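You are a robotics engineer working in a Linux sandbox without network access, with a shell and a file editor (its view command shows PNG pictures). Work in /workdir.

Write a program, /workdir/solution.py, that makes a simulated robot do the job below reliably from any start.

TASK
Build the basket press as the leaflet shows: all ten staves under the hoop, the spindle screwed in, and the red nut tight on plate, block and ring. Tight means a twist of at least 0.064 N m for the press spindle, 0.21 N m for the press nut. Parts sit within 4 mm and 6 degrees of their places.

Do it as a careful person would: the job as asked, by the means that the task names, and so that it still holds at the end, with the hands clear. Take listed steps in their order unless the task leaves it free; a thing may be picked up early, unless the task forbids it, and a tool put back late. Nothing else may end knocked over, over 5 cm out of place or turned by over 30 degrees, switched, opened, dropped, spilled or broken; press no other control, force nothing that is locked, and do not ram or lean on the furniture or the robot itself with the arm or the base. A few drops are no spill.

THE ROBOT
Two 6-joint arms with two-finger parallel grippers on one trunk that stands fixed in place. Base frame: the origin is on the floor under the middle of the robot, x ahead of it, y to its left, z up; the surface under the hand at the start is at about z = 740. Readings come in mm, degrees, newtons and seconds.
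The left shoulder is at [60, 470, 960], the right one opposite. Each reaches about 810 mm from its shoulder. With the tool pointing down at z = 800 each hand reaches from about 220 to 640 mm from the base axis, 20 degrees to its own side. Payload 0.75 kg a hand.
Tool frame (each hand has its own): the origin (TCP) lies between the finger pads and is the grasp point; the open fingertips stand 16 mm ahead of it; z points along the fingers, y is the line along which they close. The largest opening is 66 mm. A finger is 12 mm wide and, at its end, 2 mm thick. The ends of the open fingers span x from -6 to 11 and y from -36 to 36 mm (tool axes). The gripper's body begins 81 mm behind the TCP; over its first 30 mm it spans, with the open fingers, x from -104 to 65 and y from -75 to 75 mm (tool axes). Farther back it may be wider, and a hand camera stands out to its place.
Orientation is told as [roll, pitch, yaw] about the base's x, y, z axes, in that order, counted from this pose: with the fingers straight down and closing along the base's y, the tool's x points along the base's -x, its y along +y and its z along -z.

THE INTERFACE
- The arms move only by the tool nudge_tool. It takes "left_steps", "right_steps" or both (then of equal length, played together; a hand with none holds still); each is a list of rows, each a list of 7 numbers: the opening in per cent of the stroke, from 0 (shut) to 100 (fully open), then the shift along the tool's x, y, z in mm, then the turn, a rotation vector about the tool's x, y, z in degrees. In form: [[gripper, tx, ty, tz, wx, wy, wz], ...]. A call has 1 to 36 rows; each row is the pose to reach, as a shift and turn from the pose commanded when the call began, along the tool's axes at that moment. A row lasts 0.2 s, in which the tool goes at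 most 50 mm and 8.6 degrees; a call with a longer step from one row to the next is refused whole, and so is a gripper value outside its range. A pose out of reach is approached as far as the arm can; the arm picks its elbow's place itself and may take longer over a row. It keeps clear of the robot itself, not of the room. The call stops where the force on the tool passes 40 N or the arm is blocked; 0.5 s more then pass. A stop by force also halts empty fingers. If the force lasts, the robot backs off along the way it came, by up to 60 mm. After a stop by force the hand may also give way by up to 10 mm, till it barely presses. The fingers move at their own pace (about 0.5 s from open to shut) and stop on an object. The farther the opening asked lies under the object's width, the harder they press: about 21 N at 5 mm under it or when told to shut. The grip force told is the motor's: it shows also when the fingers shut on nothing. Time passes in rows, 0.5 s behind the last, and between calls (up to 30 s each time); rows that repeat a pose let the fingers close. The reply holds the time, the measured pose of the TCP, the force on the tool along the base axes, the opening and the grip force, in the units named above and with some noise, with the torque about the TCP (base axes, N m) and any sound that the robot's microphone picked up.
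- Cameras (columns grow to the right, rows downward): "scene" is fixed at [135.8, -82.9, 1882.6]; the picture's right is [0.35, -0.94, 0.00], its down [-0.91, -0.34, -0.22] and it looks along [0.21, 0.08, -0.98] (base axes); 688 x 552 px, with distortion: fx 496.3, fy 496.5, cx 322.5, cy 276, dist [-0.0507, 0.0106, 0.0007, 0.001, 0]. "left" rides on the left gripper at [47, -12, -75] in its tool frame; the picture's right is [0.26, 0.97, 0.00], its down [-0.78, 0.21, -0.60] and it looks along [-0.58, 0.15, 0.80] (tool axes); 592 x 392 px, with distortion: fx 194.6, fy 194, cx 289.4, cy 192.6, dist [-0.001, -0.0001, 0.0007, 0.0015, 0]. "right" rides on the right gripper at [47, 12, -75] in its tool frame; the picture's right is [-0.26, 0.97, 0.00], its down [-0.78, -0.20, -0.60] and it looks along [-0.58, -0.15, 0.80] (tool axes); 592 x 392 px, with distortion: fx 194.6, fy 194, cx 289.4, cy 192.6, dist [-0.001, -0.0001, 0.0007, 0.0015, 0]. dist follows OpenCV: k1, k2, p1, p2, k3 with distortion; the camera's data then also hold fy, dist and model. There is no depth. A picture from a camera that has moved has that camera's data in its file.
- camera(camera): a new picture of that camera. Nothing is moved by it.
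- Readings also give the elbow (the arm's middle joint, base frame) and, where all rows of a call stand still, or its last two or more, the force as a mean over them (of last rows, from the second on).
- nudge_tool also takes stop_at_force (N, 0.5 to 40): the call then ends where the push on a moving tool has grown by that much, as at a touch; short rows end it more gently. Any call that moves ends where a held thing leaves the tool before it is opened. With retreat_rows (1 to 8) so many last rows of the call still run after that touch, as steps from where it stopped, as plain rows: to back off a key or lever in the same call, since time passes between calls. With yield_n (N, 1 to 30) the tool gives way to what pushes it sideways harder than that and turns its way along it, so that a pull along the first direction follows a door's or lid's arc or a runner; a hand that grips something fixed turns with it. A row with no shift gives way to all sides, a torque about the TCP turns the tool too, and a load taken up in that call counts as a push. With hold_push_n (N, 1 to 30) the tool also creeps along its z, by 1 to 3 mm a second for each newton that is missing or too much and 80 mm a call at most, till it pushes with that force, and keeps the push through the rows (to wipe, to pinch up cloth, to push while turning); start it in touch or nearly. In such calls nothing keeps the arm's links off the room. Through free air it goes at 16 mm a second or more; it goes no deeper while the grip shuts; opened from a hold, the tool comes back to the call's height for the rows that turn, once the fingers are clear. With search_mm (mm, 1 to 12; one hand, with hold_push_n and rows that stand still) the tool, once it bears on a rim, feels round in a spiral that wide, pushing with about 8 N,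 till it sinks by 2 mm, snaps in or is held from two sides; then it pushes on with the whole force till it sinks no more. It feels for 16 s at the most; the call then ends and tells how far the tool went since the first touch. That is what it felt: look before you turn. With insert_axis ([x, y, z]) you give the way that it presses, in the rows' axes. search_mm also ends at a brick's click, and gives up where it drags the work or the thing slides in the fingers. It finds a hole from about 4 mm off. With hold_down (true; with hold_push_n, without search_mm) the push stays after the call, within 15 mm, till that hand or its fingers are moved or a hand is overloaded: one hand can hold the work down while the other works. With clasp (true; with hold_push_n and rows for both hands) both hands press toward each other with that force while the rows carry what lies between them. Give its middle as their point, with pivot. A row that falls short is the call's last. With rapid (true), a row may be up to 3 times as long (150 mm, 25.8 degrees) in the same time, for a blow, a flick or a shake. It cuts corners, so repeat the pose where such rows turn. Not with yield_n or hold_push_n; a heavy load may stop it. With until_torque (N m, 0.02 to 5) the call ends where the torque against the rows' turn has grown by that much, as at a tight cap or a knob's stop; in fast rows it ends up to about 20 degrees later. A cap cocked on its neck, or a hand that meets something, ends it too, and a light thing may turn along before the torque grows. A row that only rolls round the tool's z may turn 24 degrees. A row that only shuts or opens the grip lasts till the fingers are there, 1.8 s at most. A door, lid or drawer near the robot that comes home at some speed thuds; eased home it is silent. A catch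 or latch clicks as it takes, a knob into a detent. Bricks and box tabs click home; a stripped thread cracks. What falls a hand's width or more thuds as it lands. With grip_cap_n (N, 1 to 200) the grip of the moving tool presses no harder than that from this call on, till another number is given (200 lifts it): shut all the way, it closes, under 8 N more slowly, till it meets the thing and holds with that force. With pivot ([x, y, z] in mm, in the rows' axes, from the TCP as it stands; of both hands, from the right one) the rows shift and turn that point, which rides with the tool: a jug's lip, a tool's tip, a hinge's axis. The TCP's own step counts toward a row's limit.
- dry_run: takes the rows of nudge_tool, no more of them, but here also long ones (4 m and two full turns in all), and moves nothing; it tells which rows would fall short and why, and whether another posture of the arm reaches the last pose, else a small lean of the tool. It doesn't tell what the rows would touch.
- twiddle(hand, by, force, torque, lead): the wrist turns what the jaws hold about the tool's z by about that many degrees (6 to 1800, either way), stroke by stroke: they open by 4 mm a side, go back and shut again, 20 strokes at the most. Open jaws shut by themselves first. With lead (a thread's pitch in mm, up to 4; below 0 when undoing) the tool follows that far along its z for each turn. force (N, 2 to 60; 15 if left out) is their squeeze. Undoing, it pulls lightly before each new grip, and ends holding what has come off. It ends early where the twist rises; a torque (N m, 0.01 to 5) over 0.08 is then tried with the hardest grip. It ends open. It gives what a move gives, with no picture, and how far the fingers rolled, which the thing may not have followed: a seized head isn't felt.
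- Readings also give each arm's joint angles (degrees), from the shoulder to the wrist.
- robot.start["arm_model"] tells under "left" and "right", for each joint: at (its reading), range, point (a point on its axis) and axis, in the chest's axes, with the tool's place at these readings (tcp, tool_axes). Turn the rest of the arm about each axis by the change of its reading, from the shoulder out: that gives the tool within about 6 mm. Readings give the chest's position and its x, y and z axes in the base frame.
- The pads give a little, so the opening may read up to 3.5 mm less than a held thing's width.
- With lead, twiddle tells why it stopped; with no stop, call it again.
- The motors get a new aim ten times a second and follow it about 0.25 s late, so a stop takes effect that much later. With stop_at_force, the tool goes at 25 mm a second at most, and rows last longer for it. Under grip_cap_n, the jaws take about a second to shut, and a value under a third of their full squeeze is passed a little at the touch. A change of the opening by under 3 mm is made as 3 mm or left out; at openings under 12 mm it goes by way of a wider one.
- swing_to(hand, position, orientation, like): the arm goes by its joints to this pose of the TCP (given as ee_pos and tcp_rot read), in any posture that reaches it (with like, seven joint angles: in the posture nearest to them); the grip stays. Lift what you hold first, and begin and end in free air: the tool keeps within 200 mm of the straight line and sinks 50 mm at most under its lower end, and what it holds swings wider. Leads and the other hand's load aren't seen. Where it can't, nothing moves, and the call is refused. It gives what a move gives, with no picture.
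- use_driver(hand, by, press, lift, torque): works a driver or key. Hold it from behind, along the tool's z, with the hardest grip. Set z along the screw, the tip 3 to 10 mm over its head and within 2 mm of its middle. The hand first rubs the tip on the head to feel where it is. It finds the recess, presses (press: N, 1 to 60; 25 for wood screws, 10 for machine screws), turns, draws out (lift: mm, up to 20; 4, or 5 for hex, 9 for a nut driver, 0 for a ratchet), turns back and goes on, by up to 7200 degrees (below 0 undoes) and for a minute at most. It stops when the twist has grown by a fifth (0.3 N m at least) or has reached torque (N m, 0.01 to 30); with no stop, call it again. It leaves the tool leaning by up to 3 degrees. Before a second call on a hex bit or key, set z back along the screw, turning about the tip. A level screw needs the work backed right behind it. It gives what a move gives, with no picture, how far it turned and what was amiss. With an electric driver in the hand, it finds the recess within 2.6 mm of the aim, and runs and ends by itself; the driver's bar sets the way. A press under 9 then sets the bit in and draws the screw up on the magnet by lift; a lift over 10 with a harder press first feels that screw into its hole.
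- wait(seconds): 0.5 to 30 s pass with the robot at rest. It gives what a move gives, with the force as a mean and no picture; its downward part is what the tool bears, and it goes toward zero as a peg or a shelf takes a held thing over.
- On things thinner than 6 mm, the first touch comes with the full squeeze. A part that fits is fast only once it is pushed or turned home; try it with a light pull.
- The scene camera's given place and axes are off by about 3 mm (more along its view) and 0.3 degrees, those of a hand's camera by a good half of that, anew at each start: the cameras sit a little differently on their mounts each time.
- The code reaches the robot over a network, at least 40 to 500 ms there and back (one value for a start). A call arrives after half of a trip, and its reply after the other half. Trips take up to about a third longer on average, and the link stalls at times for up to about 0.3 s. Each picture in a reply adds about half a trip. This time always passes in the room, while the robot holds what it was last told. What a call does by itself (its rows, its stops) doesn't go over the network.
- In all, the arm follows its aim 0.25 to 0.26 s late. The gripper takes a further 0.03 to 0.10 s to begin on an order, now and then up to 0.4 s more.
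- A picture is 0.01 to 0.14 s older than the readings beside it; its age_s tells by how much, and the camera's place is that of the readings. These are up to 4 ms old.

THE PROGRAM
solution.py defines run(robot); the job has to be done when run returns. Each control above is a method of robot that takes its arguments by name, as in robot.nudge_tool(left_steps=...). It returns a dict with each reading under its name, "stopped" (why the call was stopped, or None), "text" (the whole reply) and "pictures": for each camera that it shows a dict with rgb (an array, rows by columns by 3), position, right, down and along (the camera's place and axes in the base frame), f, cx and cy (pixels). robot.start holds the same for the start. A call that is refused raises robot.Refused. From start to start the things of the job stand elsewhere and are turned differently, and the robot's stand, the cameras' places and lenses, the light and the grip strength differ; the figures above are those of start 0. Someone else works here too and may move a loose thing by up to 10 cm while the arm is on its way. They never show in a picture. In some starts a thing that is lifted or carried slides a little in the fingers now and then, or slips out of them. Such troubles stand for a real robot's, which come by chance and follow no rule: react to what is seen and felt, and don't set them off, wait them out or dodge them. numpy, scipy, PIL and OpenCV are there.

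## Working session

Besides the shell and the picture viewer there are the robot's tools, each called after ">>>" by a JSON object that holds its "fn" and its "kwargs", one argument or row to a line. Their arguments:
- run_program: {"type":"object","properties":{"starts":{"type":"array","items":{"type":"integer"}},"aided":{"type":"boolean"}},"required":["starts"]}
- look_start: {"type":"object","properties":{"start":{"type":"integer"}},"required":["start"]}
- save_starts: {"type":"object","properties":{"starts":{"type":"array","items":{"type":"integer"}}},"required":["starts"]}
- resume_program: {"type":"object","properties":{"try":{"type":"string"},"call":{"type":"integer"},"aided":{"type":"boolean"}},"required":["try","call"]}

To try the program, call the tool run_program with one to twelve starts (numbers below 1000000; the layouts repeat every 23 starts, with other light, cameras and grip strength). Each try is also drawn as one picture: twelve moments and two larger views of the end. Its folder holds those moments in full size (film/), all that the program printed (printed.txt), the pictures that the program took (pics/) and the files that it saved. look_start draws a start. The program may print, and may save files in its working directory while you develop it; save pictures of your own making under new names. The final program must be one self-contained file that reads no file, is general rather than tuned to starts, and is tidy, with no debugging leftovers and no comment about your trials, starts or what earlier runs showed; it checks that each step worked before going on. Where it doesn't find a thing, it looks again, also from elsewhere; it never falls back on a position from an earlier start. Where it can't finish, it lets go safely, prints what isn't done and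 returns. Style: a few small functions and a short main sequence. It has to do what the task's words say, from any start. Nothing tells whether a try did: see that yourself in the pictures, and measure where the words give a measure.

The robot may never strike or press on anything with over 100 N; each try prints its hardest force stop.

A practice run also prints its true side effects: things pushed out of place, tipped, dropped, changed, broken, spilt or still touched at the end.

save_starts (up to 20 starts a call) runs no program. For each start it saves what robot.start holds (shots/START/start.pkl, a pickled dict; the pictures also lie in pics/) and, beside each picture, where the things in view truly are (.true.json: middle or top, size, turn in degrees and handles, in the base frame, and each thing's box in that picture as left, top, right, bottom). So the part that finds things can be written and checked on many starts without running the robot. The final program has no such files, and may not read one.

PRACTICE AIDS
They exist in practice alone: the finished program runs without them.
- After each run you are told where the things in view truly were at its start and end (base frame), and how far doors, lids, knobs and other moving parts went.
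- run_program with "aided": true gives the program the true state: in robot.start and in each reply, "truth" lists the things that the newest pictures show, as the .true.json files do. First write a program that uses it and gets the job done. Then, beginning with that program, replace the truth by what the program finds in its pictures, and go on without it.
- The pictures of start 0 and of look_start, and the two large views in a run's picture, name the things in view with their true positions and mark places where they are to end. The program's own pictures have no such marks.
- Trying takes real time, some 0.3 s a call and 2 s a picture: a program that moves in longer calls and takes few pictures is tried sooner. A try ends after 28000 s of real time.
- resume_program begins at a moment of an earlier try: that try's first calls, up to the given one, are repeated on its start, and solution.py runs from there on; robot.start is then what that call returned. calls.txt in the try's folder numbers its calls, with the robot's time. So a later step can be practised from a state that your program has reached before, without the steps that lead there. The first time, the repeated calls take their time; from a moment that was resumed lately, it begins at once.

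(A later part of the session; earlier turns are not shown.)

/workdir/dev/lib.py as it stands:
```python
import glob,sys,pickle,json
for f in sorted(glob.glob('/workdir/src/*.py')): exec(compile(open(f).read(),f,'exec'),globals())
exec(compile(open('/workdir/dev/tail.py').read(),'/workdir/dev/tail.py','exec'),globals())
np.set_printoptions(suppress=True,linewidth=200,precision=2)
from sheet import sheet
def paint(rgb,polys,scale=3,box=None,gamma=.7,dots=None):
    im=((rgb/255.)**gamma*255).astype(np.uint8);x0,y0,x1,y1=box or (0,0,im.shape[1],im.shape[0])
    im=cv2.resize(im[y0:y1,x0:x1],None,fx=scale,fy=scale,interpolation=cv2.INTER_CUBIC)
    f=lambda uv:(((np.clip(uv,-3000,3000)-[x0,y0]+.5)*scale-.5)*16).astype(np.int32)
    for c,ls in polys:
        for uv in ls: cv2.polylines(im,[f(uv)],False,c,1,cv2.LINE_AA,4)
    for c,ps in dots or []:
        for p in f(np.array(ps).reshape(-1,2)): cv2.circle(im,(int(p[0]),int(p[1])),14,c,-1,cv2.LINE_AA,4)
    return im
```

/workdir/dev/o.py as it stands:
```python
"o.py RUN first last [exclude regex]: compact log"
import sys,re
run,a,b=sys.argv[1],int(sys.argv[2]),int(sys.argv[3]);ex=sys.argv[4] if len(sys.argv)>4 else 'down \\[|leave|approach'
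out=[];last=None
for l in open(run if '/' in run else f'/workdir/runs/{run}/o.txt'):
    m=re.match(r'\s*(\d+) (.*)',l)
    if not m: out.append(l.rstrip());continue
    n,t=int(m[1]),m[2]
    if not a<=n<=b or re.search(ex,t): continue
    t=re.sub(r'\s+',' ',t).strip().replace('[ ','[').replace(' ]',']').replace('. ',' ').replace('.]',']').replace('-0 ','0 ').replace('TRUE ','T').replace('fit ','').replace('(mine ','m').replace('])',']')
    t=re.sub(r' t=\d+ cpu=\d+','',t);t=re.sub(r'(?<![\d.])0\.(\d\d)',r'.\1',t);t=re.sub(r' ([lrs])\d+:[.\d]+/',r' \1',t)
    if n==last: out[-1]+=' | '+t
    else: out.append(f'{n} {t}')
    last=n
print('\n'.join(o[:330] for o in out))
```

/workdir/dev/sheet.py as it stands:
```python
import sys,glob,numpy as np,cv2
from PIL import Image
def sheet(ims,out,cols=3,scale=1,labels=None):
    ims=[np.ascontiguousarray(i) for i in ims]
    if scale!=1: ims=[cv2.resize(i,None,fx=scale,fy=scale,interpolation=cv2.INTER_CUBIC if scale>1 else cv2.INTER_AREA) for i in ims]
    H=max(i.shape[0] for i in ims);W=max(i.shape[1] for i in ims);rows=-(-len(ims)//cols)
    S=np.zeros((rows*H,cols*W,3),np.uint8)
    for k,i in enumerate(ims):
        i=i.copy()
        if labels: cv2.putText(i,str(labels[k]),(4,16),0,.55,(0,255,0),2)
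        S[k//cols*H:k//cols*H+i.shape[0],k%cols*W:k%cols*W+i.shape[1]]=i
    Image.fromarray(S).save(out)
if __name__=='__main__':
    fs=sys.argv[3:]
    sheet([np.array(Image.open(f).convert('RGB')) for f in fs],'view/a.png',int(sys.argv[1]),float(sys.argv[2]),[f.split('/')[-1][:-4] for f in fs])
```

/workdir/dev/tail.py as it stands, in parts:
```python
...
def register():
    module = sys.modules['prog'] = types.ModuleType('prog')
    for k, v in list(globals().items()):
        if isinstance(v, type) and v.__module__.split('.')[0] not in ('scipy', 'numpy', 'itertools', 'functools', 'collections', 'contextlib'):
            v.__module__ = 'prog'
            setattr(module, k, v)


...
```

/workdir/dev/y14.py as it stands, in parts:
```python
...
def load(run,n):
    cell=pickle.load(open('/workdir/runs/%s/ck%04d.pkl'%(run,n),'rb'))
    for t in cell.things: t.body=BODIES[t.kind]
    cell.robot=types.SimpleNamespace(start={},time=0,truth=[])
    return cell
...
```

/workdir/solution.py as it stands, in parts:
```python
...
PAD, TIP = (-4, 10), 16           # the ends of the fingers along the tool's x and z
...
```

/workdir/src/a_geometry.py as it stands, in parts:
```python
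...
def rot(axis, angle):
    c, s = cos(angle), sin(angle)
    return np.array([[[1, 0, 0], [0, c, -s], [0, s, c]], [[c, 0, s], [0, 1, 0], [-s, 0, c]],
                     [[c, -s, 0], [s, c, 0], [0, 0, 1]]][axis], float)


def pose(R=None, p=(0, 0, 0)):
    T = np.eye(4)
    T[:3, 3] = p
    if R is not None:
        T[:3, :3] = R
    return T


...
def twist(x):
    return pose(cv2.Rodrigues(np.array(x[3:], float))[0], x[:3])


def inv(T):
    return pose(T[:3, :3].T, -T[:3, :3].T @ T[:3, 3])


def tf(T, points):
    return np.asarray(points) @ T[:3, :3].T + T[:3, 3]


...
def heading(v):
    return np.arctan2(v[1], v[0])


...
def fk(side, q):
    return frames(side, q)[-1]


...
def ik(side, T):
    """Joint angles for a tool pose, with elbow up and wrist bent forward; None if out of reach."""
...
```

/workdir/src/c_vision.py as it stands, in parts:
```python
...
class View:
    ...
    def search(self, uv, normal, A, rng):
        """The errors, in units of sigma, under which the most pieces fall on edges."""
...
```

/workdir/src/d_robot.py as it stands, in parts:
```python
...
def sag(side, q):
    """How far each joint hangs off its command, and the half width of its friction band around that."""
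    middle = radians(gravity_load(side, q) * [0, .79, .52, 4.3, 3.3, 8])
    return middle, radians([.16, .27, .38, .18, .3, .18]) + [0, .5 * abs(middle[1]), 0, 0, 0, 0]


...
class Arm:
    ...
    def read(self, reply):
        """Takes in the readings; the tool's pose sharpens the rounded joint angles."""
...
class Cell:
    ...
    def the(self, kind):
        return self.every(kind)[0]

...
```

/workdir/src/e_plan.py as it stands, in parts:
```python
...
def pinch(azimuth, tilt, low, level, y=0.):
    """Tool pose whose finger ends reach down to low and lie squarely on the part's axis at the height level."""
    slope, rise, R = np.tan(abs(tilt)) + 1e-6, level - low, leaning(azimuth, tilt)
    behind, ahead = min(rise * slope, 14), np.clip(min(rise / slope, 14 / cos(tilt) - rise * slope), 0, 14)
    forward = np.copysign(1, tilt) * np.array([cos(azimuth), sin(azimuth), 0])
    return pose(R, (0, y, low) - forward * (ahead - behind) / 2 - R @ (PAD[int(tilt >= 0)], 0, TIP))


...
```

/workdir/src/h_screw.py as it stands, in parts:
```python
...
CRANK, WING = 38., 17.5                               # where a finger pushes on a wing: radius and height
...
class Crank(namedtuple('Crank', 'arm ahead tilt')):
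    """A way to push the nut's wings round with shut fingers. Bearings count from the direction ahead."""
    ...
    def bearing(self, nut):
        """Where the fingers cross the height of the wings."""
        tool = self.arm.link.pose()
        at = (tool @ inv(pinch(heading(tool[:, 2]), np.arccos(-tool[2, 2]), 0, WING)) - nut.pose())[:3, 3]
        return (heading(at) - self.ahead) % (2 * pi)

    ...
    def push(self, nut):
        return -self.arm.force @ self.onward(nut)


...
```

>>> {"fn": "run_program", "kwargs": {
  "starts": [97,108,107,104,105,101],
  "aided": true
}}

```text
start 97: the program ran to its end; ended at 2148 s after 1212 calls; force stops 0; side effects: none; picture: runs/049_start97/film.png
truly, at the start (base frame, mm): oak stave middle [502.0, 328.0, 800.0], turned -82.0 degrees; oak stave middle [508.0, 286.0, 800.0], turned -82.0 degrees; oak stave middle [514.0, 245.0, 800.0], turned -82.0 degrees; oak stave middle [520.0, 203.0, 800.0], turned -82.0 degrees; oak stave middle [525.0, 162.0, 800.0], turned -82.0 degrees; oak stave middle [581.0, 339.0, 800.0], turned -82.0 degrees; oak stave middle [587.0, 298.0, 800.0], turned -82.0 degrees; oak stave middle [593.0, 256.0, 800.0], turned -82.0 degrees; oak stave middle [599.0, 214.0, 800.0], turned -82.0 degrees; oak stave middle [605.0, 173.0, 800.0], turned -82.0 degrees; basket hoop middle [370.0, -87.0, 749.0], turned -19.0 degrees; press plate middle [667.0, -125.0, 784.0], turned -102.0 degrees; pressure block middle [433.0, -253.0, 751.0], turned 73.0 degrees; thrust ring middle [415.0, -359.0, 745.0], turned -57.0 degrees; press spindle middle [567.0, -266.0, 819.0], turned -99.0 degrees; press nut middle [714.0, 250.0, 753.0], turned -60.0 degrees
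truly, at the end (base frame, mm): oak stave middle [612.0, 37.0, 832.0], turned 162.0 degrees; oak stave middle [653.0, -15.0, 832.0], turned -90.0 degrees; oak stave middle [641.0, -49.0, 832.0], turned -126.0 degrees; oak stave middle [641.0, 18.0, 832.0], turned -54.0 degrees; oak stave middle [612.0, -69.0, 832.0], turned -162.0 degrees; oak stave middle [548.0, 19.0, 832.0], turned -126.0 degrees; oak stave middle [578.0, -69.0, 832.0], turned 162.0 degrees; oak stave middle [578.0, 39.0, 832.0], turned -162.0 degrees; oak stave middle [538.0, -15.0, 832.0], turned -90.0 degrees; oak stave middle [548.0, -48.0, 832.0], turned -54.0 degrees; basket hoop middle [595.0, -15.0, 876.0], turned 28.0 degrees; press plate middle [595.0, -14.0, 826.0], turned -120.0 degrees; pressure block middle [595.0, -14.0, 881.0], turned -19.0 degrees; thrust ring middle [595.0, -14.0, 897.0], turned -153.0 degrees; press nut middle [595.0, -15.0, 915.0], turned 103.0 degrees; pressure gauge middle [518.0, 470.0, 790.0], turned -90.0 degrees
The press is built.

start 108: the program ran to its end; ended at 2426 s after 1219 calls; force stops 0; side effects: none; picture: runs/049_start108/film.png
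truly, at the start (base frame, mm): oak stave middle [531.0, 294.0, 800.0], turned -84.0 degrees; oak stave middle [536.0, 252.0, 800.0], turned -84.0 degrees; oak stave middle [540.0, 210.0, 800.0], turned -84.0 degrees; oak stave middle [545.0, 169.0, 800.0], turned -84.0 degrees; oak stave middle [550.0, 127.0, 800.0], turned -84.0 degrees; oak stave middle [610.0, 303.0, 800.0], turned -84.0 degrees; oak stave middle [615.0, 261.0, 800.0], turned -84.0 degrees; oak stave middle [620.0, 219.0, 800.0], turned -84.0 degrees; oak stave middle [625.0, 178.0, 800.0], turned -84.0 degrees; oak stave middle [629.0, 136.0, 800.0], turned -84.0 degrees; basket hoop middle [349.0, -101.0, 749.0], turned -95.0 degrees; press plate middle [594.0, -206.0, 784.0], turned -31.0 degrees; pressure block middle [392.0, -308.0, 751.0], turned 25.0 degrees; thrust ring middle [691.0, -361.0, 745.0], turned 154.0 degrees; press spindle middle [590.0, -391.0, 819.0], turned -75.0 degrees; press nut middle [311.0, 95.0, 753.0], turned -74.0 degrees
truly, at the end (base frame, mm): oak stave middle [578.0, 37.0, 832.0], turned -162.0 degrees; oak stave middle [653.0, -14.0, 832.0], turned -90.0 degrees; oak stave middle [640.0, 18.0, 832.0], turned -54.0 degrees; oak stave middle [578.0, -67.0, 832.0], turned -18.0 degrees; oak stave middle [642.0, -49.0, 832.0], turned -126.0 degrees; oak stave middle [551.0, 17.0, 832.0], turned -126.0 degrees; oak stave middle [612.0, 37.0, 832.0], turned -18.0 degrees; oak stave middle [613.0, -69.0, 832.0], turned -162.0 degrees; oak stave middle [538.0, -15.0, 832.0], turned -90.0 degrees; oak stave middle [548.0, -49.0, 832.0], turned -54.0 degrees; basket hoop middle [594.0, -15.0, 876.0], turned 1.0 degrees; press plate middle [595.0, -15.0, 826.0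], turned 24.0 degrees; pressure block middle [595.0, -14.0, 881.0], turned 143.0 degrees; thrust ring middle [595.0, -14.0, 897.0], turned -152.0 degrees; press nut middle [595.0, -15.0, 915.0], turned -110.0 degrees
Trouble with the first five staves: the stave is not in its place.
The press is built.

start 107: the program ran to its end; ended at 2462 s after 1199 calls; force stops 0; side effects: none; picture: runs/049_start107/film.png
truly, at the start (base frame, mm): oak stave middle [583.0, 257.0, 800.0], turned -116.0 degrees; oak stave middle [565.0, 219.0, 800.0], turned -116.0 degrees; oak stave middle [546.0, 182.0, 800.0], turned -116.0 degrees; oak stave middle [527.0, 144.0, 800.0], turned -116.0 degrees; oak stave middle [509.0, 106.0, 800.0], turned -116.0 degrees; oak stave middle [655.0, 221.0, 800.0], turned -116.0 degrees; oak stave middle [636.0, 184.0, 800.0], turned -116.0 degrees; oak stave middle [618.0, 146.0, 800.0], turned -116.0 degrees; oak stave middle [599.0, 109.0, 800.0], turned -116.0 degrees; oak stave middle [580.0, 71.0, 800.0], turned -116.0 degrees; basket hoop middle [395.0, -466.0, 749.0], turned -155.0 degrees; press plate middle [372.0, -26.0, 784.0], turned 69.0 degrees; pressure block middle [617.0, -263.0, 751.0], turned -53.0 degrees; thrust ring middle [539.0, -328.0, 745.0], turned -10.0 degrees; press spindle middle [589.0, -408.0, 819.0], turned -77.0 degrees; press nut middle [338.0, 134.0, 753.0], turned -27.0 degrees
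truly, at the end (base frame, mm): oak stave middle [592.0, -31.0, 832.0], turned 126.0 degrees; oak stave middle [591.0, -99.0, 832.0], turned 54.0 degrees; oak stave middle [562.0, -11.0, 832.0], turned -18.0 degrees; oak stave middle [563.0, -119.0, 832.0], turned 18.0 degrees; oak stave middle [602.0, -65.0, 832.0], turned -90.0 degrees; oak stave middle [527.0, -120.0, 832.0], turned 162.0 degrees; oak stave middle [499.0, -98.0, 832.0], turned -54.0 degrees; oak stave middle [488.0, -65.0, 832.0], turned -90.0 degrees; oak stave middle [527.0, -10.0, 832.0], turned -162.0 degrees; oak stave middle [499.0, -31.0, 832.0], turned -126.0 degrees; basket hoop middle [547.0, -65.0, 876.0], turned 135.0 degrees; press plate middle [544.0, -65.0, 826.0], turned 87.0 degrees; pressure block middle [545.0, -65.0, 881.0], turned -69.0 degrees; thrust ring middle [546.0, -65.0, 897.0], turned -68.0 degrees; press nut middle [545.0, -65.0, 915.0], turned -109.0 degrees; pressure gauge middle [468.0, 420.0, 790.0], turned -90.0 degrees
The press is built.

start 104: the program ran to its end; ended at 1926 s after 701 calls; force stops 0; side effects: none; picture: runs/049_start104/film.png
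truly, at the start (base frame, mm): oak stave middle [484.0, 328.0, 800.0], turned -89.0 degrees; oak stave middle [485.0, 286.0, 800.0], turned -89.0 degrees; oak stave middle [486.0, 244.0, 800.0], turned -89.0 degrees; oak stave middle [487.0, 202.0, 800.0], turned -89.0 degrees; oak stave middle [488.0, 160.0, 800.0], turned -89.0 degrees; oak stave middle [564.0, 330.0, 800.0], turned -89.0 degrees; oak stave middle [565.0, 288.0, 800.0], turned -89.0 degrees; oak stave middle [566.0, 246.0, 800.0], turned -89.0 degrees; oak stave middle [567.0, 204.0, 800.0], turned -89.0 degrees; oak stave middle [568.0, 162.0, 800.0], turned -89.0 degrees; basket hoop middle [320.0, -114.0, 749.0], turned -176.0 degrees; press plate middle [552.0, -146.0, 784.0], turned 179.0 degrees; pressure block middle [688.0, -343.0, 751.0], turned -124.0 degrees; thrust ring middle [541.0, -275.0, 745.0], turned 160.0 degrees; press spindle middle [447.0, -354.0, 819.0], turned -94.0 degrees; press nut middle [368.0, 256.0, 753.0], turned 110.0 degrees
truly, at the end (base frame, mm): oak stave middle [499.0, 18.0, 832.0], turned -126.0 degrees; oak stave middle [603.0, -15.0, 832.0], turned 90.0 degrees; oak stave middle [558.0, 57.0, 745.0], turned 149.0 degrees; oak stave middle [563.0, -69.0, 832.0], turned -162.0 degrees; oak stave middle [592.0, -49.0, 832.0], turned -126.0 degrees; oak stave middle [630.0, 112.0, 745.0], turned 7.0 degrees; oak stave middle [527.0, 39.0, 832.0], turned 18.0 degrees; oak stave middle [563.0, 40.0, 832.0], turned -18.0 degrees; oak stave middle [592.0, 19.0, 832.0], turned -54.0 degrees; oak stave middle [527.0, -70.0, 832.0], turned 161.0 degrees; basket hoop middle [320.0, -114.0, 749.0], turned -176.0 degrees; press plate middle [552.0, -146.0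, 784.0], turned 179.0 degrees; pressure block middle [688.0, -343.0, 751.0], turned -124.0 degrees; thrust ring middle [541.0, -275.0, 745.0], turned 160.0 degrees; press spindle middle [447.0, -354.0, 819.0], turned -94.0 degrees; press nut middle [368.0, 256.0, 753.0], turned 110.0 degrees
Trouble with the first five staves: the stave slipped from the fingers.
Trouble with the first five staves: the fingers missed the stave.
Trouble with the other five staves: the stave is not where it was.
Trouble with the other five staves: neither hand can bring the stave to its place.
Trouble with the other five staves: neither hand can bring the stave to its place.
Trouble with the other five staves: neither hand can bring the stave to its place.
Trouble with the other five staves: neither hand can bring the stave to its place.
Trouble with the other five staves: neither hand can bring the stave to its place.
Trouble with the other five staves: neither hand can bring the stave to its place.
Not done: the other five staves, the hoop, centring the hoop, starting the spindle, screwing the spindle in, the plate, the block, the ring, starting the nut, tightening the nut, the last look

start 105: the program ran to its end; ended at 1972 s after 1010 calls; force stops 0; side effects: none; picture: runs/049_start105/film.png
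truly, at the start (base frame, mm): oak stave middle [544.0, 390.0, 800.0], turned -98.0 degrees; oak stave middle [538.0, 348.0, 800.0], turned -98.0 degrees; oak stave middle [533.0, 306.0, 800.0], turned -98.0 degrees; oak stave middle [527.0, 265.0, 800.0], turned -98.0 degrees; oak stave middle [522.0, 223.0, 800.0], turned -98.0 degrees; oak stave middle [623.0, 379.0, 800.0], turned -98.0 degrees; oak stave middle [618.0, 338.0, 800.0], turned -98.0 degrees; oak stave middle [612.0, 296.0, 800.0], turned -98.0 degrees; oak stave middle [607.0, 254.0, 800.0], turned -98.0 degrees; oak stave middle [601.0, 213.0, 800.0], turned -98.0 degrees; basket hoop middle [396.0, -144.0, 749.0], turned -137.0 degrees; press plate middle [587.0, -142.0, 784.0], turned -71.0 degrees; pressure block middle [730.0, -330.0, 751.0], turned -62.0 degrees; thrust ring middle [409.0, -326.0, 745.0], turned 97.0 degrees; press spindle middle [514.0, -343.0, 819.0], turned -115.0 degrees; press nut middle [402.0, 143.0, 753.0], turned -129.0 degrees
truly, at the end (base frame, mm): oak stave middle [563.0, 90.0, 832.0], turned 162.0 degrees; oak stave middle [591.0, 68.0, 832.0], turned 126.0 degrees; oak stave middle [527.0, 90.0, 832.0], turned -163.0 degrees; oak stave middle [498.0, 69.0, 832.0], turned -125.0 degrees; oak stave middle [600.0, 35.0, 832.0], turned -89.0 degrees; oak stave middle [563.0, -19.0, 832.0], turned -161.0 degrees; oak stave middle [589.0, 3.0, 832.0], turned -126.0 degrees; oak stave middle [527.0, -20.0, 832.0], turned -18.0 degrees; oak stave middle [499.0, 1.0, 832.0], turned -54.0 degrees; oak stave middle [488.0, 35.0, 832.0], turned -90.0 degrees; basket hoop middle [544.0, 35.0, 876.0], turned 149.0 degrees; press plate middle [545.0, 35.0, 826.0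], turned -113.0 degrees; pressure block middle [545.0, 35.0, 881.0], turned -32.0 degrees; thrust ring middle [545.0, 35.0, 897.0], turned 25.0 degrees; press nut middle [545.0, 35.0, 915.0], turned -179.0 degrees; pressure gauge middle [468.0, 520.0, 790.0], turned -90.0 degrees
The press is built.

start 101: the program ran to its end; ended at 2314 s after 1068 calls; force stops 0; side effects: none; picture: runs/049_start101/film.png
truly, at the start (base frame, mm): oak stave middle [559.0, 413.0, 800.0], turned -100.0 degrees; oak stave middle [552.0, 371.0, 800.0], turned -100.0 degrees; oak stave middle [544.0, 330.0, 800.0], turned -100.0 degrees; oak stave middle [537.0, 289.0, 800.0], turned -100.0 degrees; oak stave middle [530.0, 247.0, 800.0], turned -100.0 degrees; oak stave middle [638.0, 399.0, 800.0], turned -100.0 degrees; oak stave middle [631.0, 358.0, 800.0], turned -100.0 degrees; oak stave middle [623.0, 316.0, 800.0], turned -100.0 degrees; oak stave middle [616.0, 275.0, 800.0], turned -100.0 degrees; oak stave middle [609.0, 233.0, 800.0], turned -100.0 degrees; basket hoop middle [317.0, -43.0, 749.0], turned 76.0 degrees; press plate middle [577.0, -118.0, 784.0], turned 110.0 degrees; pressure block middle [632.0, -423.0, 751.0], turned 170.0 degrees; thrust ring middle [525.0, -258.0, 745.0], turned 130.0 degrees; press spindle middle [682.0, -234.0, 819.0], turned -102.0 degrees; press nut middle [318.0, 161.0, 753.0], turned -3.0 degrees
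truly, at the end (base frame, mm): oak stave middle [527.0, 89.0, 832.0], turned 18.0 degrees; oak stave middle [591.0, 1.0, 832.0], turned 55.0 degrees; oak stave middle [563.0, 90.0, 832.0], turned 161.0 degrees; oak stave middle [591.0, 69.0, 832.0], turned 125.0 degrees; oak stave middle [601.0, 35.0, 832.0], turned -90.0 degrees; oak stave middle [499.0, 68.0, 832.0], turned -126.0 degrees; oak stave middle [488.0, 35.0, 832.0], turned 90.0 degrees; oak stave middle [563.0, -20.0, 832.0], turned -162.0 degrees; oak stave middle [527.0, -20.0, 832.0], turned -18.0 degrees; oak stave middle [499.0, 2.0, 832.0], turned -54.0 degrees; basket hoop middle [544.0, 35.0, 876.0], turned -169.0 degrees; press plate middle [545.0, 35.0, 826.0], turned 98.0 degrees; pressure block middle [544.0, 35.0, 881.0], turned -101.0 degrees; thrust ring middle [545.0, 35.0, 897.0], turned -143.0 degrees; press nut middle [545.0, 35.0, 915.0], turned -137.0 degrees; pressure gauge middle [468.0, 520.0, 790.0], turned -90.0 degrees
The press is built.
```

```bash
cd /workdir; python3 dev/o.py 049_start104 0 9999 'down \[|leave|approach|align|rack [0-9]|base [0-9]|^ *stave 1|gripped|in hand|height|wiggled' | cut -c1-230 | head -90
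```

```text
0 STEP finding the parts
21 find base [(.87, [532.0, -12.0]] | find leaflet [(.81, [690.0, 10.0]] | find rack [(.83, [522.0, 242.0]] | find hoop [(.93, [326.0, -116.0]] | find plate [(.73, [562.0, -146.0], (.22, [330.0, -114.0], (.21, [318.0, -136.0], (.1
23 calibrated [-55.6 17.7 123.5 118.2 27.7 -77.5] [-1.8 -1.6 0.2 0.5 -0.3 0] | doubt [1.6 2 2.7] 47
26 calibrated [-23.3 50 39.5 -34.4 79.8 130.8] [-4.9 3.3 -0.4 -0.3 -0.5 0.5] | doubt [1.4 1.6 2.1] 46
29 calibrated [-76 47.1 67.3 59 68.8 137.6] [-1.6 2.3 0.9 -0.4 -0.3 0.2] | doubt [1.2 1.4 1.7] 45
32 calibrated [-33.2 17.4 122.9 -120.6 27 17.4] [-0.5 3 0.2 -0.6 -0.5 -0.2]
33 doubt [1.8 2.3 3.5] 55
35 calibrated [55.5 14.8 122.3 -107.5 26.6 2.7] [-1.2 -3.4 0.7 0.1 0.1 -0] | doubt [1.5 1.9 2.4] 54
38 calibrated [20.8 43.8 52.5 34.3 74.5 -138.2] [-1.2 -0.8 0.2 -0.1 0 0.1] | doubt [1.2 1.4 1.8] 53
40 calibrated [75.3 44.1 74 -61.1 67.8 -136.8] [0.5 -0.9 -1.1 0.1 -0.2 -0] | doubt [1 1.2 1.6] 52
43 calibrated [26.7 17.8 129.4 124.3 32.6 -90.4] [2.5 -1.6 -0.3 0.1 0.2 0.5]
44 STEP ['the first five staves'] | POCKET 0 | plan stave L2/w10/t40/z97/d0 to [570.6 37.8 782.3]
58 stave 1 .89* l71
60 stave 1 .87* l73
66 stave 1 .80* l74 | stave 1 .69* r31
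76 stave 1 .85* l55 | stave 1 .73* r21
80 guess stave .82* .87 | placed [0 -0.3 0 0.2 -0.2 -0] T[563 39 832] yaw 162 tilt 0 m[7 -1.3 0.3] | plan stave R17/w28/t60/z103/d0 to seat
99 stave 1 .94* r88
101 stave 1 .91* r88
106 stave 1 .89* r88 | stave 1 .67* l31
111 stave 1 .94* r88 | stave 1 .59* l32
123 stave 1 .92* r85 | stave 1 .64* l17
127 guess stave .65* .75* | placed [0.4 0 -2.2 -0.9 0.4 0.1] T[602 -15 832] yaw 90 tilt 1 m[8.4 -1.6 -2] | POCKET 4 | plan stave L4/w28/t20/z96/d0 to seat
142 stave 1 .90* l63
145 stave 1 .89* l65
147 stave 1 .90* l65
159 stave 1 .86* l51
163 guess stave .87* .83 | placed [0.1 0.1 0 -0.3 0.1 -0.1] T[499 18 832] yaw -126 tilt 1 m[8.7 -0.5 0.3] | POCKET 3 | plan stave L8/w10/t50/z104/d9 to seat
178 stave 1 .88* l71
181 stave 1 .91* l69
187 stave 1 .89* l42 | stave 1 .77* r43
198 stave 1 .79* l28 | stave 1 .53* r31
202 guess stave .73* .77 | placed [-0.1 0 0 0.8 -0.2 0.3] T[527 39 832] yaw 18 tilt 0 m[9 -1.6 0.2] | POCKET 1 | plan stave L3/w10/t40/z97/d0 to seat
218 stave 1 .73* l66
220 stave 1 .82* l66
226 stave 1 .85* l66 | stave 1 .60* r40
239 stave 1 .60* .83* l66 | stave 1 .61* r28
244 guess stave .75* .77 | placed [0 0 0 -0.1 -0.1 -0.3] T[592 19 832] yaw -54 tilt 0 m[7 -1.6 0.3] | POCKET 2 | plan stave L4/w10/t30/z105/d0 to seat
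260 stave 1 .89* l61
261 REPLY nudge_tool stopped in row 22 (left hand): the held thing left the tool; the commanded pose is now the measured one ['heard: thud'] | TROUBLE the stave slipped from the fingers
281 guess stave .39* .39 .46* .39 .22 .30 .17 .27 | searched .46 None [570.5 113.3 768.3] [0 -0.9 -0.5] T[558 115 769] yaw 163 tilt 62 m[12.5 -1.7 -0.7]
298 guess stave .38* .38 .44* .37 .21 .34 .38 .27 | searched .44 None [570.6 112.8 768.2] [0 -0.9 -0.5] T[558 115 769] yaw 163 tilt 62 m[12.6 -2.2 -0.8] | POCKET 0 | POCKET 4 | POCKET 3 | POCKET 1 | POCKET 2 | plan stave L4/w10/t4
310 TROUBLE the fingers missed the stave
316 stave 1 .04* .04 .13* l48
335 guess stave .29* .25 .44* .40 .41 .18 .15 .42 | searched .44 None [569.7 111.1 767.1] [0 0.9 0.5] T[558 115 769] yaw 163 tilt 62 m[11.7 -3.9 -1.9]
352 guess stave .28* .27 .46* .20 .43 .19 .24 .21 | searched .46 None [569.3 110.7 766.8] [0 -0.9 -0.5] T[558 115 769] yaw 163 tilt 62 m[11.3 -4.3 -2.2] | POCKET 0 | POCKET 4 | POCKET 3 | POCKET 1 | POCKET 2 | plan stave L4/w10/t4
367 stave 1 .77* l69
369 stave 1 .87* l70
374 stave 1 .85* l41 | stave 1 .74* r33
384 stave 1 .79* l28 | stave 1 .63* r22
388 guess stave .77* .74 | placed [-0.2 0 0 -0.7 -0.3 -0] T[563 40 832] yaw -18 tilt 1 m[7.7 -1.3 0.3] | STEP ['the other five staves'] | POCKET 9 | plan stave L5/w10/t40/z105/d5 to [496.5 -15.5 782.4]
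402 stave 1 .79* l68
404 stave 1 .89* l68
409 stave 1 .90* l55 | stave 1 .85* r56
415 stave 1 .77* l42 | stave 1 .90* r44
419 guess stave .86* .89 | placed [-0.1 0.1 0 0.4 -0.2 -0.1] T[487 -15 832] yaw -90 tilt 0 m[9.3 -0.2 0.4] | plan stave R2/w10/t40/z97/d0 to seat
438 stave 1 .87* r71
440 stave 1 .90* r73
442 stave 1 .88* r73
446 stave 1 .88* r73
458 stave 1 .69* .89* r56
462 guess stave .76* .76 | placed [0 0 0 -0.3 0.1 0.1] T[592 -49 832] yaw -126 tilt 0 m[6.7 0 0.5] | POCKET 8 | plan stave L5/w10/t40/z105/d5 to [496.6 -15.6 782.4]
479 stave 1 .86* l71
481 stave 1 .84* l71
486 stave 1 .89* l57 | stave 1 .87* r55
497 stave 1 .84* l39 | stave 1 .88* r43
501 guess stave .86* .90 | placed [-0.1 -0.1 0 0.1 -0.2 0] T[487 -15 832] yaw -90 tilt 0 m[9.5 -0.3 0.4] | plan stave R1/w10/t30/z97/d0 to seat
519 stave 1 .85* r62
521 stave 1 .84* r62
523 stave 1 .84* r63
527 stave 1 .88* r63
541 stave 1 .65* .84* r52
545 guess stave .86* .86 | placed [-0.1 0.2 0 -0.3 -0.2 0] T[563 -69 832] yaw -162 tilt 0 m[7.1 -0.5 0.5] | POCKET 7 | plan stave L1/w10/t20/z96/d0 to [570.3 162.3 749.1]
563 stave 1 .88* l51
565 stave 1 .79* l51
567 stave 1 .46* .81* l59
572 stave 1 .27* .31 .60* l62
576 stave 1 .21* .56* l63
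580 stave 1 .49* .56 .65* l73
584 stave 1 .35* .64* l70
594 stave 1 .23* .57* l63
597 guess stave .46* .44 | placed [0 0 0 0 0 0] T[557 152 771] yaw -88 tilt 67 m[8.9 11.6 27] | plan stave L8/w10/t60/z95/d0 to seat
600 TROUBLE the stave is not where it was
604 stave 1 .10* .16 .12 l44
623 guess stave .23* .20 .71* .58 .36 .50 .23 .29 | searched .71 None [566.4 150.4 771.4] [0.9 0 -0.4] T[557 152 771] yaw -88 tilt 67 m[9.4 -1.6 0.4] | POCKET 9 | POCKET 8 | POCKET 7 | plan stave L4/w10/t60/z95/d0 to seat
627 stave 1 .66* .79* l70
629 stave 1 .83* l84
636 stave 1 .90* l64
641 stave 1 .91* l63 | stave 1 .56* r59 | shown [0.2 -0.2 0 -3.6 0.6 -2.2] T[367 -1 884] yaw 57 tilt 1 m[12.3 -0.4 -2.5]
645 stave 1 .88* l63
```

```bash
cd /workdir; for s in 97 108 107 105 101; do echo "== $s"; python3 - <<EOF
import re
t=open('runs/049_start$s/o.txt').read()
a=t.index("STEP ['starting the spindle");b=t.index("STEP ['screwing")
print(re.findall(r'plan spindle (\S+)',t[a:b]),'aligns',t[a:b].count('align'),re.findall(r'pulled (\[.*?\] \[.*?\])',t[a:b]))
a=t.index("STEP ['starting the nut");b=t.index("STEP ['tightening")
print(re.findall(r'plan nut (\S+)',t[a:b]),'aligns',t[a:b].count('align'),re.findall(r'pulled (\[.*?\] \[.*?\])',t[a:b]))
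print(re.findall(r'height (\S+)',t[b:]), 'REPLY' in t[b:])
print(' '.join('%s@%s:%s/%s'%m for m in re.findall(r'push (\S+) at (\S+) \S+ net (\S+) .*?yaw (\S+)',t[b:])))
print(re.findall(r'net \S+ (\[.*?\])',t[b:])[-1:])
EOF
done
```

```text
== 97
['R3/w13/t50/z136/d0'] aligns 2 ['[-2.4 -0.5  2.1] [ 14.7  11.2 -13. ]']
['L12/w30/t40/z24/d1', 'R4/w30/t50/z23/d0'] aligns 4 ['[-2.7 -0.7  2.7] [ 11.6   6.7 -16.5]']
['10.7', '10.2', '9.1', '8.2', '7.3', '6.4', '5.5', '4.5', '3.7', '2.7', '1.8', '0.9', '-0.0', '0.1'] False
3@183:0.7/113 4@183:1.1/112 5@182:3.2/112 6@182:3.5/111 7@181:5.0/111 8@175:5.8/106 9@175:7.9/105 10@174:7.9/105 11@174:8.1/105 12@173:10.6/104
['[ 8.2 -8.4 -2.6]']
== 108
['R3/w13/t50/z136/d0'] aligns 2 ['[-3.9 -0.8  4. ] [  3.8   1.3 -18.3]']
['R12/w30/t50/z23/d0'] aligns 1 ['[-3.5 -1.   2.6] [ 10.9   7.1 -20.1]']
['10.5', '9.8', '8.9', '8.0', '7.1', '6.2', '5.4', '4.5', '3.6', '2.6', '1.8', '0.8', '-0.1', '-0.3'] False
3@186:0.5/-66 4@184:2.8/-68 5@184:2.8/-69 5@177:4.4/-74 6@176:4.4/-75 7@175:4.8/-76 8@174:7.4/-77 9@174:7.4/-77 10@174:7.8/-77 10@150:7.8/-100 10@142:14.8/-109
['[ -9.2 -18.3   3.3]']
== 107
['R0/w13/t30/z137/d0'] aligns 1 ['[-1.3 -0.2  1.9] [  5.8   2.7 -17.2]']
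['R5/w30/t40/z24/d0'] aligns 1 ['[-3.3 -0.6  3.8] [ 12.3   8.8 -14. ]']
['11.3', '10.4', '9.4', '8.5', '7.5', '6.6', '5.6', '4.7', '3.8', '3.0', '2.0', '1.0', '0.2', '0.1'] False
4@184:1.5/-70 5@183:2.5/-70 6@181:3.4/-72 6@174:5.2/-80 7@174:5.5/-81 8@173:6.7/-81 9@172:6.7/-82 10@171:8.4/-84 10@152:8.4/-102 10@144:14.8/-109
['[ -6.3 -17.4   4.2]']
== 105
['R3/w13/t50/z136/d0'] aligns 2 ['[-0.2 -0.9  0.5] [ 21.2  18.8 -17.6]']
['L5/w30/t40/z24/d0'] aligns 1 ['[-1.6  2.8  3.4] [  8.9  -8.5 -15. ]']
['10.9', '10.3', '9.4', '8.5', '7.4', '6.5', '5.5', '4.5', '3.7', '2.7', '1.8', '0.9', '-0.1', '-0.4'] False
3@189:1.6/-145 4@188:3.2/-146 5@187:4.2/-147 6@186:5.8/-147 7@185:6.7/-148 8@181:7.5/-154 9@180:7.6/-155 10@178:8.0/-156 10@163:8.0/-172 11@159:15.8/-177
['[-22.4   6.1   4.1]']
== 101
['R3/w13/t70/z73/d0', 'L0/w13/t30/z137/d0'] aligns 1 ['[-0.5  0.5  1.1] [  4.   -4.5 -16.9]']
['L2/w30/t30/z24/d0'] aligns 1 ['[-0.7  0.7  0.8] [  5.1  -5.7 -18.2]']
['10.8', '10.0', '9.2', '8.2', '7.2', '6.3', '5.4', '4.5', '3.6', '2.6', '1.7', '0.7', '0.0', '-0.3'] False
4@229:0.0/-107 5@229:0.0/-107 6@229:0.0/-108 7@226:3.4/-110 8@223:3.5/-113 8@216:4.7/-119 9@212:6.5/-122 9@205:8.1/-128 10@205:9.3/-129 11@205:9.4/-129 12@200:9.5/-133 13@197:13.1/-136
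['[ -3.2 -14.7   0.3]']
```

```bash
cd /workdir/dev; cat > y22.py <<'EOF'
"y22.py RUNS: finger place (bearing, radius, height), tip radius/height, force (onward, outward, up), joint offsets in the last stroke"
from lib import *
import re,glob,sys,os
register()
for d in sorted(sum([glob.glob('/workdir/runs/%s*'%a) for a in sys.argv[1:]],[])):
    txt=open(d+'/o.txt').read()
    m=re.search(r'(\d+) crank (\w+) \[\s*(\S+)\s+(\S+?)\s*\]',txt)
    side=m[2];first=int(re.search(r'(?m)^\s*(\d+)\s+push ',txt)[1]);last=int(re.findall(r'(?m)^\s*(\d+)\s+push ',txt)[-1])
    cks=sorted(int(f[-8:-4]) for f in glob.glob(d+'/ck*.pkl'));n0=[c for c in cks if c>int(m[1])][0];n1=[c for c in cks if c<=int(m[1])][-1]
    aim=pickle.load(open(d+'/ck%04d.pkl'%n1,'rb')).arms[side=='right'].aim
    cell=pickle.load(open(d+'/ck%04d.pkl'%n0,'rb'));arm=cell.arms[side=='right'];nut=cell.the('nut')
    crank=Crank(arm,radians(float(m[3])),radians(float(m[4])));print(d[-3:],m[0]);yaw=None
    for n,name,k,r in pickle.load(open(d+'/log.pkl','rb')):
        if n>n1 and side+'_steps' in k and 'refused' not in r:
            row=np.array(k[side+'_steps'][-1]);aim=ik(side,fk(side,aim)@twist(np.r_[row[1:4],radians(row[4:])]))
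            if first-6<=n<=last:
                arm.read(r);T=arm.link.pose();at=crank.bearing(nut);u=rot(2,crank.ahead+at)[:,0];c=nut.pose()[:3,3]
                p=(T@inv(pinch(heading(T[:,2]),np.arccos(-T[2,2]),0,WING)))[:3,3]-c;tips=tf(T,[(x,0,TIP) for x in PAD])-c
                t=[t for t in r.get('truth') or [] if 'nut' in t['name']]
                print(n,'%.0f r%.0f z%.0f'%(np.degrees(at),norm(p[:2]),p[2]),'tips',*['%.0f/%.0f'%(norm(x[:2]),x[2]) for x in tips],'F %.1f %.1f %.1f'%(crank.push(nut),arm.force@u,arm.force[2]),np.degrees(aim-arm.q+sag(side,arm.q)[0]).round(1),t and t[0]['yaw'])
EOF
export OMP_NUM_THREADS=1 OPENBLAS_NUM_THREADS=1; python3 y22.py 049_start97 049_start108 049_start101
```

```text
101 925 crank left [-42.1  40. ]
1045 252 r39 z-4 tips 32/5 36/-4 F 1.0 -0.2 1.6 [-0.1  0.9 -0.2  0.5  0.5 -0.6] -102.0
1046 245 r39 z-2 tips 30/7 36/-2 F 7.6 -0.9 0.0 [ 0.2 -1.   0.   0.2  0.1  0.1] -102.0
1047 240 r42 z-2 tips 32/7 38/-2 F 7.4 -1.2 -1.0 [ 0.6 -1.2  0.3 -0.2  0.2  0.4] -102.0
1048 233 r45 z-2 tips 33/7 41/-2 F 7.5 -1.7 0.0 [ 0.9 -0.9 -0.1 -0.1  0.5  0.5] -104.0
1049 228 r46 z-2 tips 35/6 43/-2 F 7.6 -2.4 0.5 [ 1.3 -1.1  0.2  0.1  0.2  0.2] -106.0
1050 229 r44 z-3 tips 32/5 41/-3 F -3.0 6.8 2.8 [ 1.7  1.1 -1.   0.5  1.   0.2] -107.0
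1051 229 r44 z-4 tips 32/4 41/-4 F -3.1 8.0 2.2 [ 2.1  0.8 -0.4  0.6  0.4  0.3] -107.0
1052 228 r44 z-4 tips 32/4 40/-4 F 0.3 6.9 -0.1 [ 2.4  0.1 -0.4  0.5  0.3  0.4] -108.0
1053 226 r43 z-4 tips 31/4 40/-4 F 8.6 -0.4 1.1 [ 2.7 -0.9  0.3  0.4  0.2  0.5] -110.0
1054 223 r43 z-4 tips 30/4 39/-4 F 8.7 0.5 0.1 [ 3.  -0.9  0.4  0.4 -0.   0.2] -113.0
1055 216 r42 z-4 tips 28/4 38/-4 F 9.6 -0.5 1.2 [ 3.3 -0.6 -0.2  0.5  0.8  0.4] -119.0
1056 212 r41 z-4 tips 27/4 37/-4 F 11.0 -1.6 0.4 [ 3.7 -0.8 -0.1 -0.2  0.5  1.2] -122.0
1057 205 r40 z-5 tips 26/4 37/-5 F 11.6 -5.7 -1.5 [ 4.1 -0.7 -0.1  0.1  1.1  0.5] -128.0
1058 205 r41 z-5 tips 26/3 37/-5 F 12.7 -4.6 -0.5 [ 4.8 -1.2  0.6 -0.1  0.5  1.1] -129.0
1059 205 r41 z-5 tips 26/3 37/-5 F 12.7 -4.1 0.6 [ 5.1 -1.1  0.6  1.   0.7  0.3] -129.0
1060 200 r40 z-5 tips 25/3 36/-5 F 11.8 -0.6 -1.7 [ 5.4 -1.1  0.6  1.   0.5  0.2] -133.0
1061 197 r39 z-5 tips 24/3 36/-5 F 14.6 -3.4 0.3 [ 6.1 -1.   0.3  0.3  0.4  1.1] -136.0
108 1068 crank right [40.1 55. ]
1193 236 r41 z-4 tips 30/7 36/-4 F 5.4 -2.0 -1.5 [ 0.4 -1.2  0.  -0.3 -0.   0.2] -25.0
1194 228 r41 z-4 tips 29/6 36/-4 F 5.4 -2.9 -1.2 [ 0.4 -1.2 -0.  -0.4  0.1  0.7] -30.0
1195 219 r42 z-4 tips 28/7 36/-4 F 5.1 -4.6 -1.0 [ 0.4 -1.2  0.1  0.3 -0.  -0.4] -36.0
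1196 207 r40 z-4 tips 26/7 34/-4 F 4.1 -5.2 -2.2 [ 0.2 -1.  -0.3  0.1  0.3 -0. ] -47.0
1197 202 r41 z-3 tips 26/7 35/-3 F 3.5 -6.1 -1.4 [ 0.6 -1.1 -0.1 -0.   0.2  0.4] -51.0
1198 198 r41 z-4 tips 26/7 35/-4 F 4.4 -6.5 -2.1 [ 0.9 -1.1 -0.1 -0.1  0.2  0.3] -55.0
1199 186 r38 z-3 tips 23/7 32/-3 F 2.2 6.8 2.4 [ 1.2  0.9 -0.6  1.   0.6 -0.9] -66.0
1200 184 r38 z-3 tips 22/7 31/-3 F 4.4 -5.6 -0.5 [ 1.9 -1.3  0.2 -0.4  0.5  0.5] -68.0
1201 184 r38 z-3 tips 23/7 32/-3 F 4.0 -2.8 -2.1 [ 2.4 -1.2 -0.4  0.9  0.8 -0.9] -69.0
1202 177 r38 z-2 tips 23/8 32/-2 F 5.3 -3.6 -1.6 [ 2.7 -1.2 -0.3  0.9  0.7 -0.8] -74.0
1203 176 r38 z-2 tips 23/8 32/-2 F 5.1 -6.8 -0.2 [ 3.1 -1.1  0.2 -0.3  0.   0.5] -75.0
1204 176 r38 z-2 tips 23/8 32/-2 F 5.6 -7.1 -3.4 [ 3.6 -1.1 -0.6  0.7  0.7 -0.5] -76.0
1205 174 r39 z-2 tips 23/8 32/-2 F 8.0 -5.5 -3.1 [ 4.2 -1.  -0.7  0.7  0.6 -0.8] -77.0
1206 174 r39 z-2 tips 24/9 33/-2 F 7.9 -2.5 -2.2 [ 4.8 -1.  -0.6  0.8  0.3 -0.7] -77.0
1207 174 r39 z-2 tips 24/9 33/-2 F 8.4 -4.6 -4.2 [ 5.3 -1.  -0.6  1.2  0.3 -1. ] -77.0
1208 150 r44 z-0 tips 32/10 39/-0 F 6.4 -4.7 -4.2 [ 4.4 -1.  -0.6  1.4  0.1 -1.4] -100.0
1209 142 r42 z-0 tips 31/10 37/-0 F 18.0 9.8 3.3 [ 4.7  1.  -1.2 -0.8 -0.5  0.5] -109.0
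t97 1064 crank right [40.6 55. ]
1189 230 r41 z-4 tips 29/6 35/-4 F 6.3 -2.1 -1.3 [ 0.5 -1.4  0.3 -0.4  0.2  0.6] 152.0
1190 219 r40 z-5 tips 26/6 34/-5 F 4.6 -3.1 -2.4 [ 0.5 -1.4  0.3 -0.6 -0.1  0.8] 144.0
1191 210 r39 z-4 tips 24/6 33/-4 F 4.9 -4.6 -1.8 [ 0.6 -1.4  0.5 -0.9 -0.4  1.2] 136.0
1192 194 r37 z-5 tips 22/5 31/-5 F 1.1 -5.2 -1.9 [ 0.1 -1.4  0.3 -0.4 -0.   0.4] 121.0
1193 193 r39 z-5 tips 23/6 32/-5 F 3.8 -5.6 -1.7 [ 0.7 -1.2  0.  -0.6  0.4  0.6] 121.0
1194 193 r39 z-5 tips 23/6 33/-5 F 3.8 -3.5 -1.5 [ 1.2 -1.4  0.4 -0.1 -0.4  0.7] 121.0
1195 183 r38 z-1 tips 22/9 32/-1 F 2.5 2.8 -2.5 [ 1.3  0.1 -0.5  0.8  0.5 -0.3] 113.0
1196 183 r37 z-1 tips 22/9 31/-1 F 2.8 -1.6 1.1 [ 2.  -1.   0.2  0.2  0.2 -0. ] 112.0
1197 182 r38 z-1 tips 22/10 31/-1 F 4.8 -0.5 -2.9 [ 2.5 -0.9 -0.5  0.4  0.6 -0.1] 112.0
1198 181 r38 z-1 tips 22/9 32/-1 F 5.1 -3.2 -1.9 [ 3.1 -0.9 -0.5  0.7  0.6 -0.4] 111.0
1199 180 r38 z-1 tips 22/9 32/-1 F 6.5 -5.1 -2.9 [ 3.6 -0.9 -0.4  1.2  0.5 -0.8] 111.0
1200 174 r38 z-0 tips 23/10 32/-0 F 7.0 -2.5 -2.7 [ 3.9 -0.9 -0.3  0.7  0.4 -0. ] 106.0
1201 174 r38 z-1 tips 23/10 32/-1 F 9.1 -1.9 1.6 [ 4.8 -0.9  0.2  0.3 -0.2 -0. ] 105.0
1202 174 r38 z-1 tips 23/10 32/-1 F 9.0 2.1 -3.0 [ 5.4 -0.5 -0.5  0.8  0.4  0. ] 105.0
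1203 173 r38 z-1 tips 23/10 32/-1 F 9.3 2.9 -1.8 [ 5.9 -0.1 -0.6  0.9  0.4 -0.4] 105.0
1204 172 r38 z-1 tips 23/10 32/-1 F 11.5 -2.4 -2.6 [ 6.5  0.3 -0.6  0.3  0.4  0.1] 104.0
```

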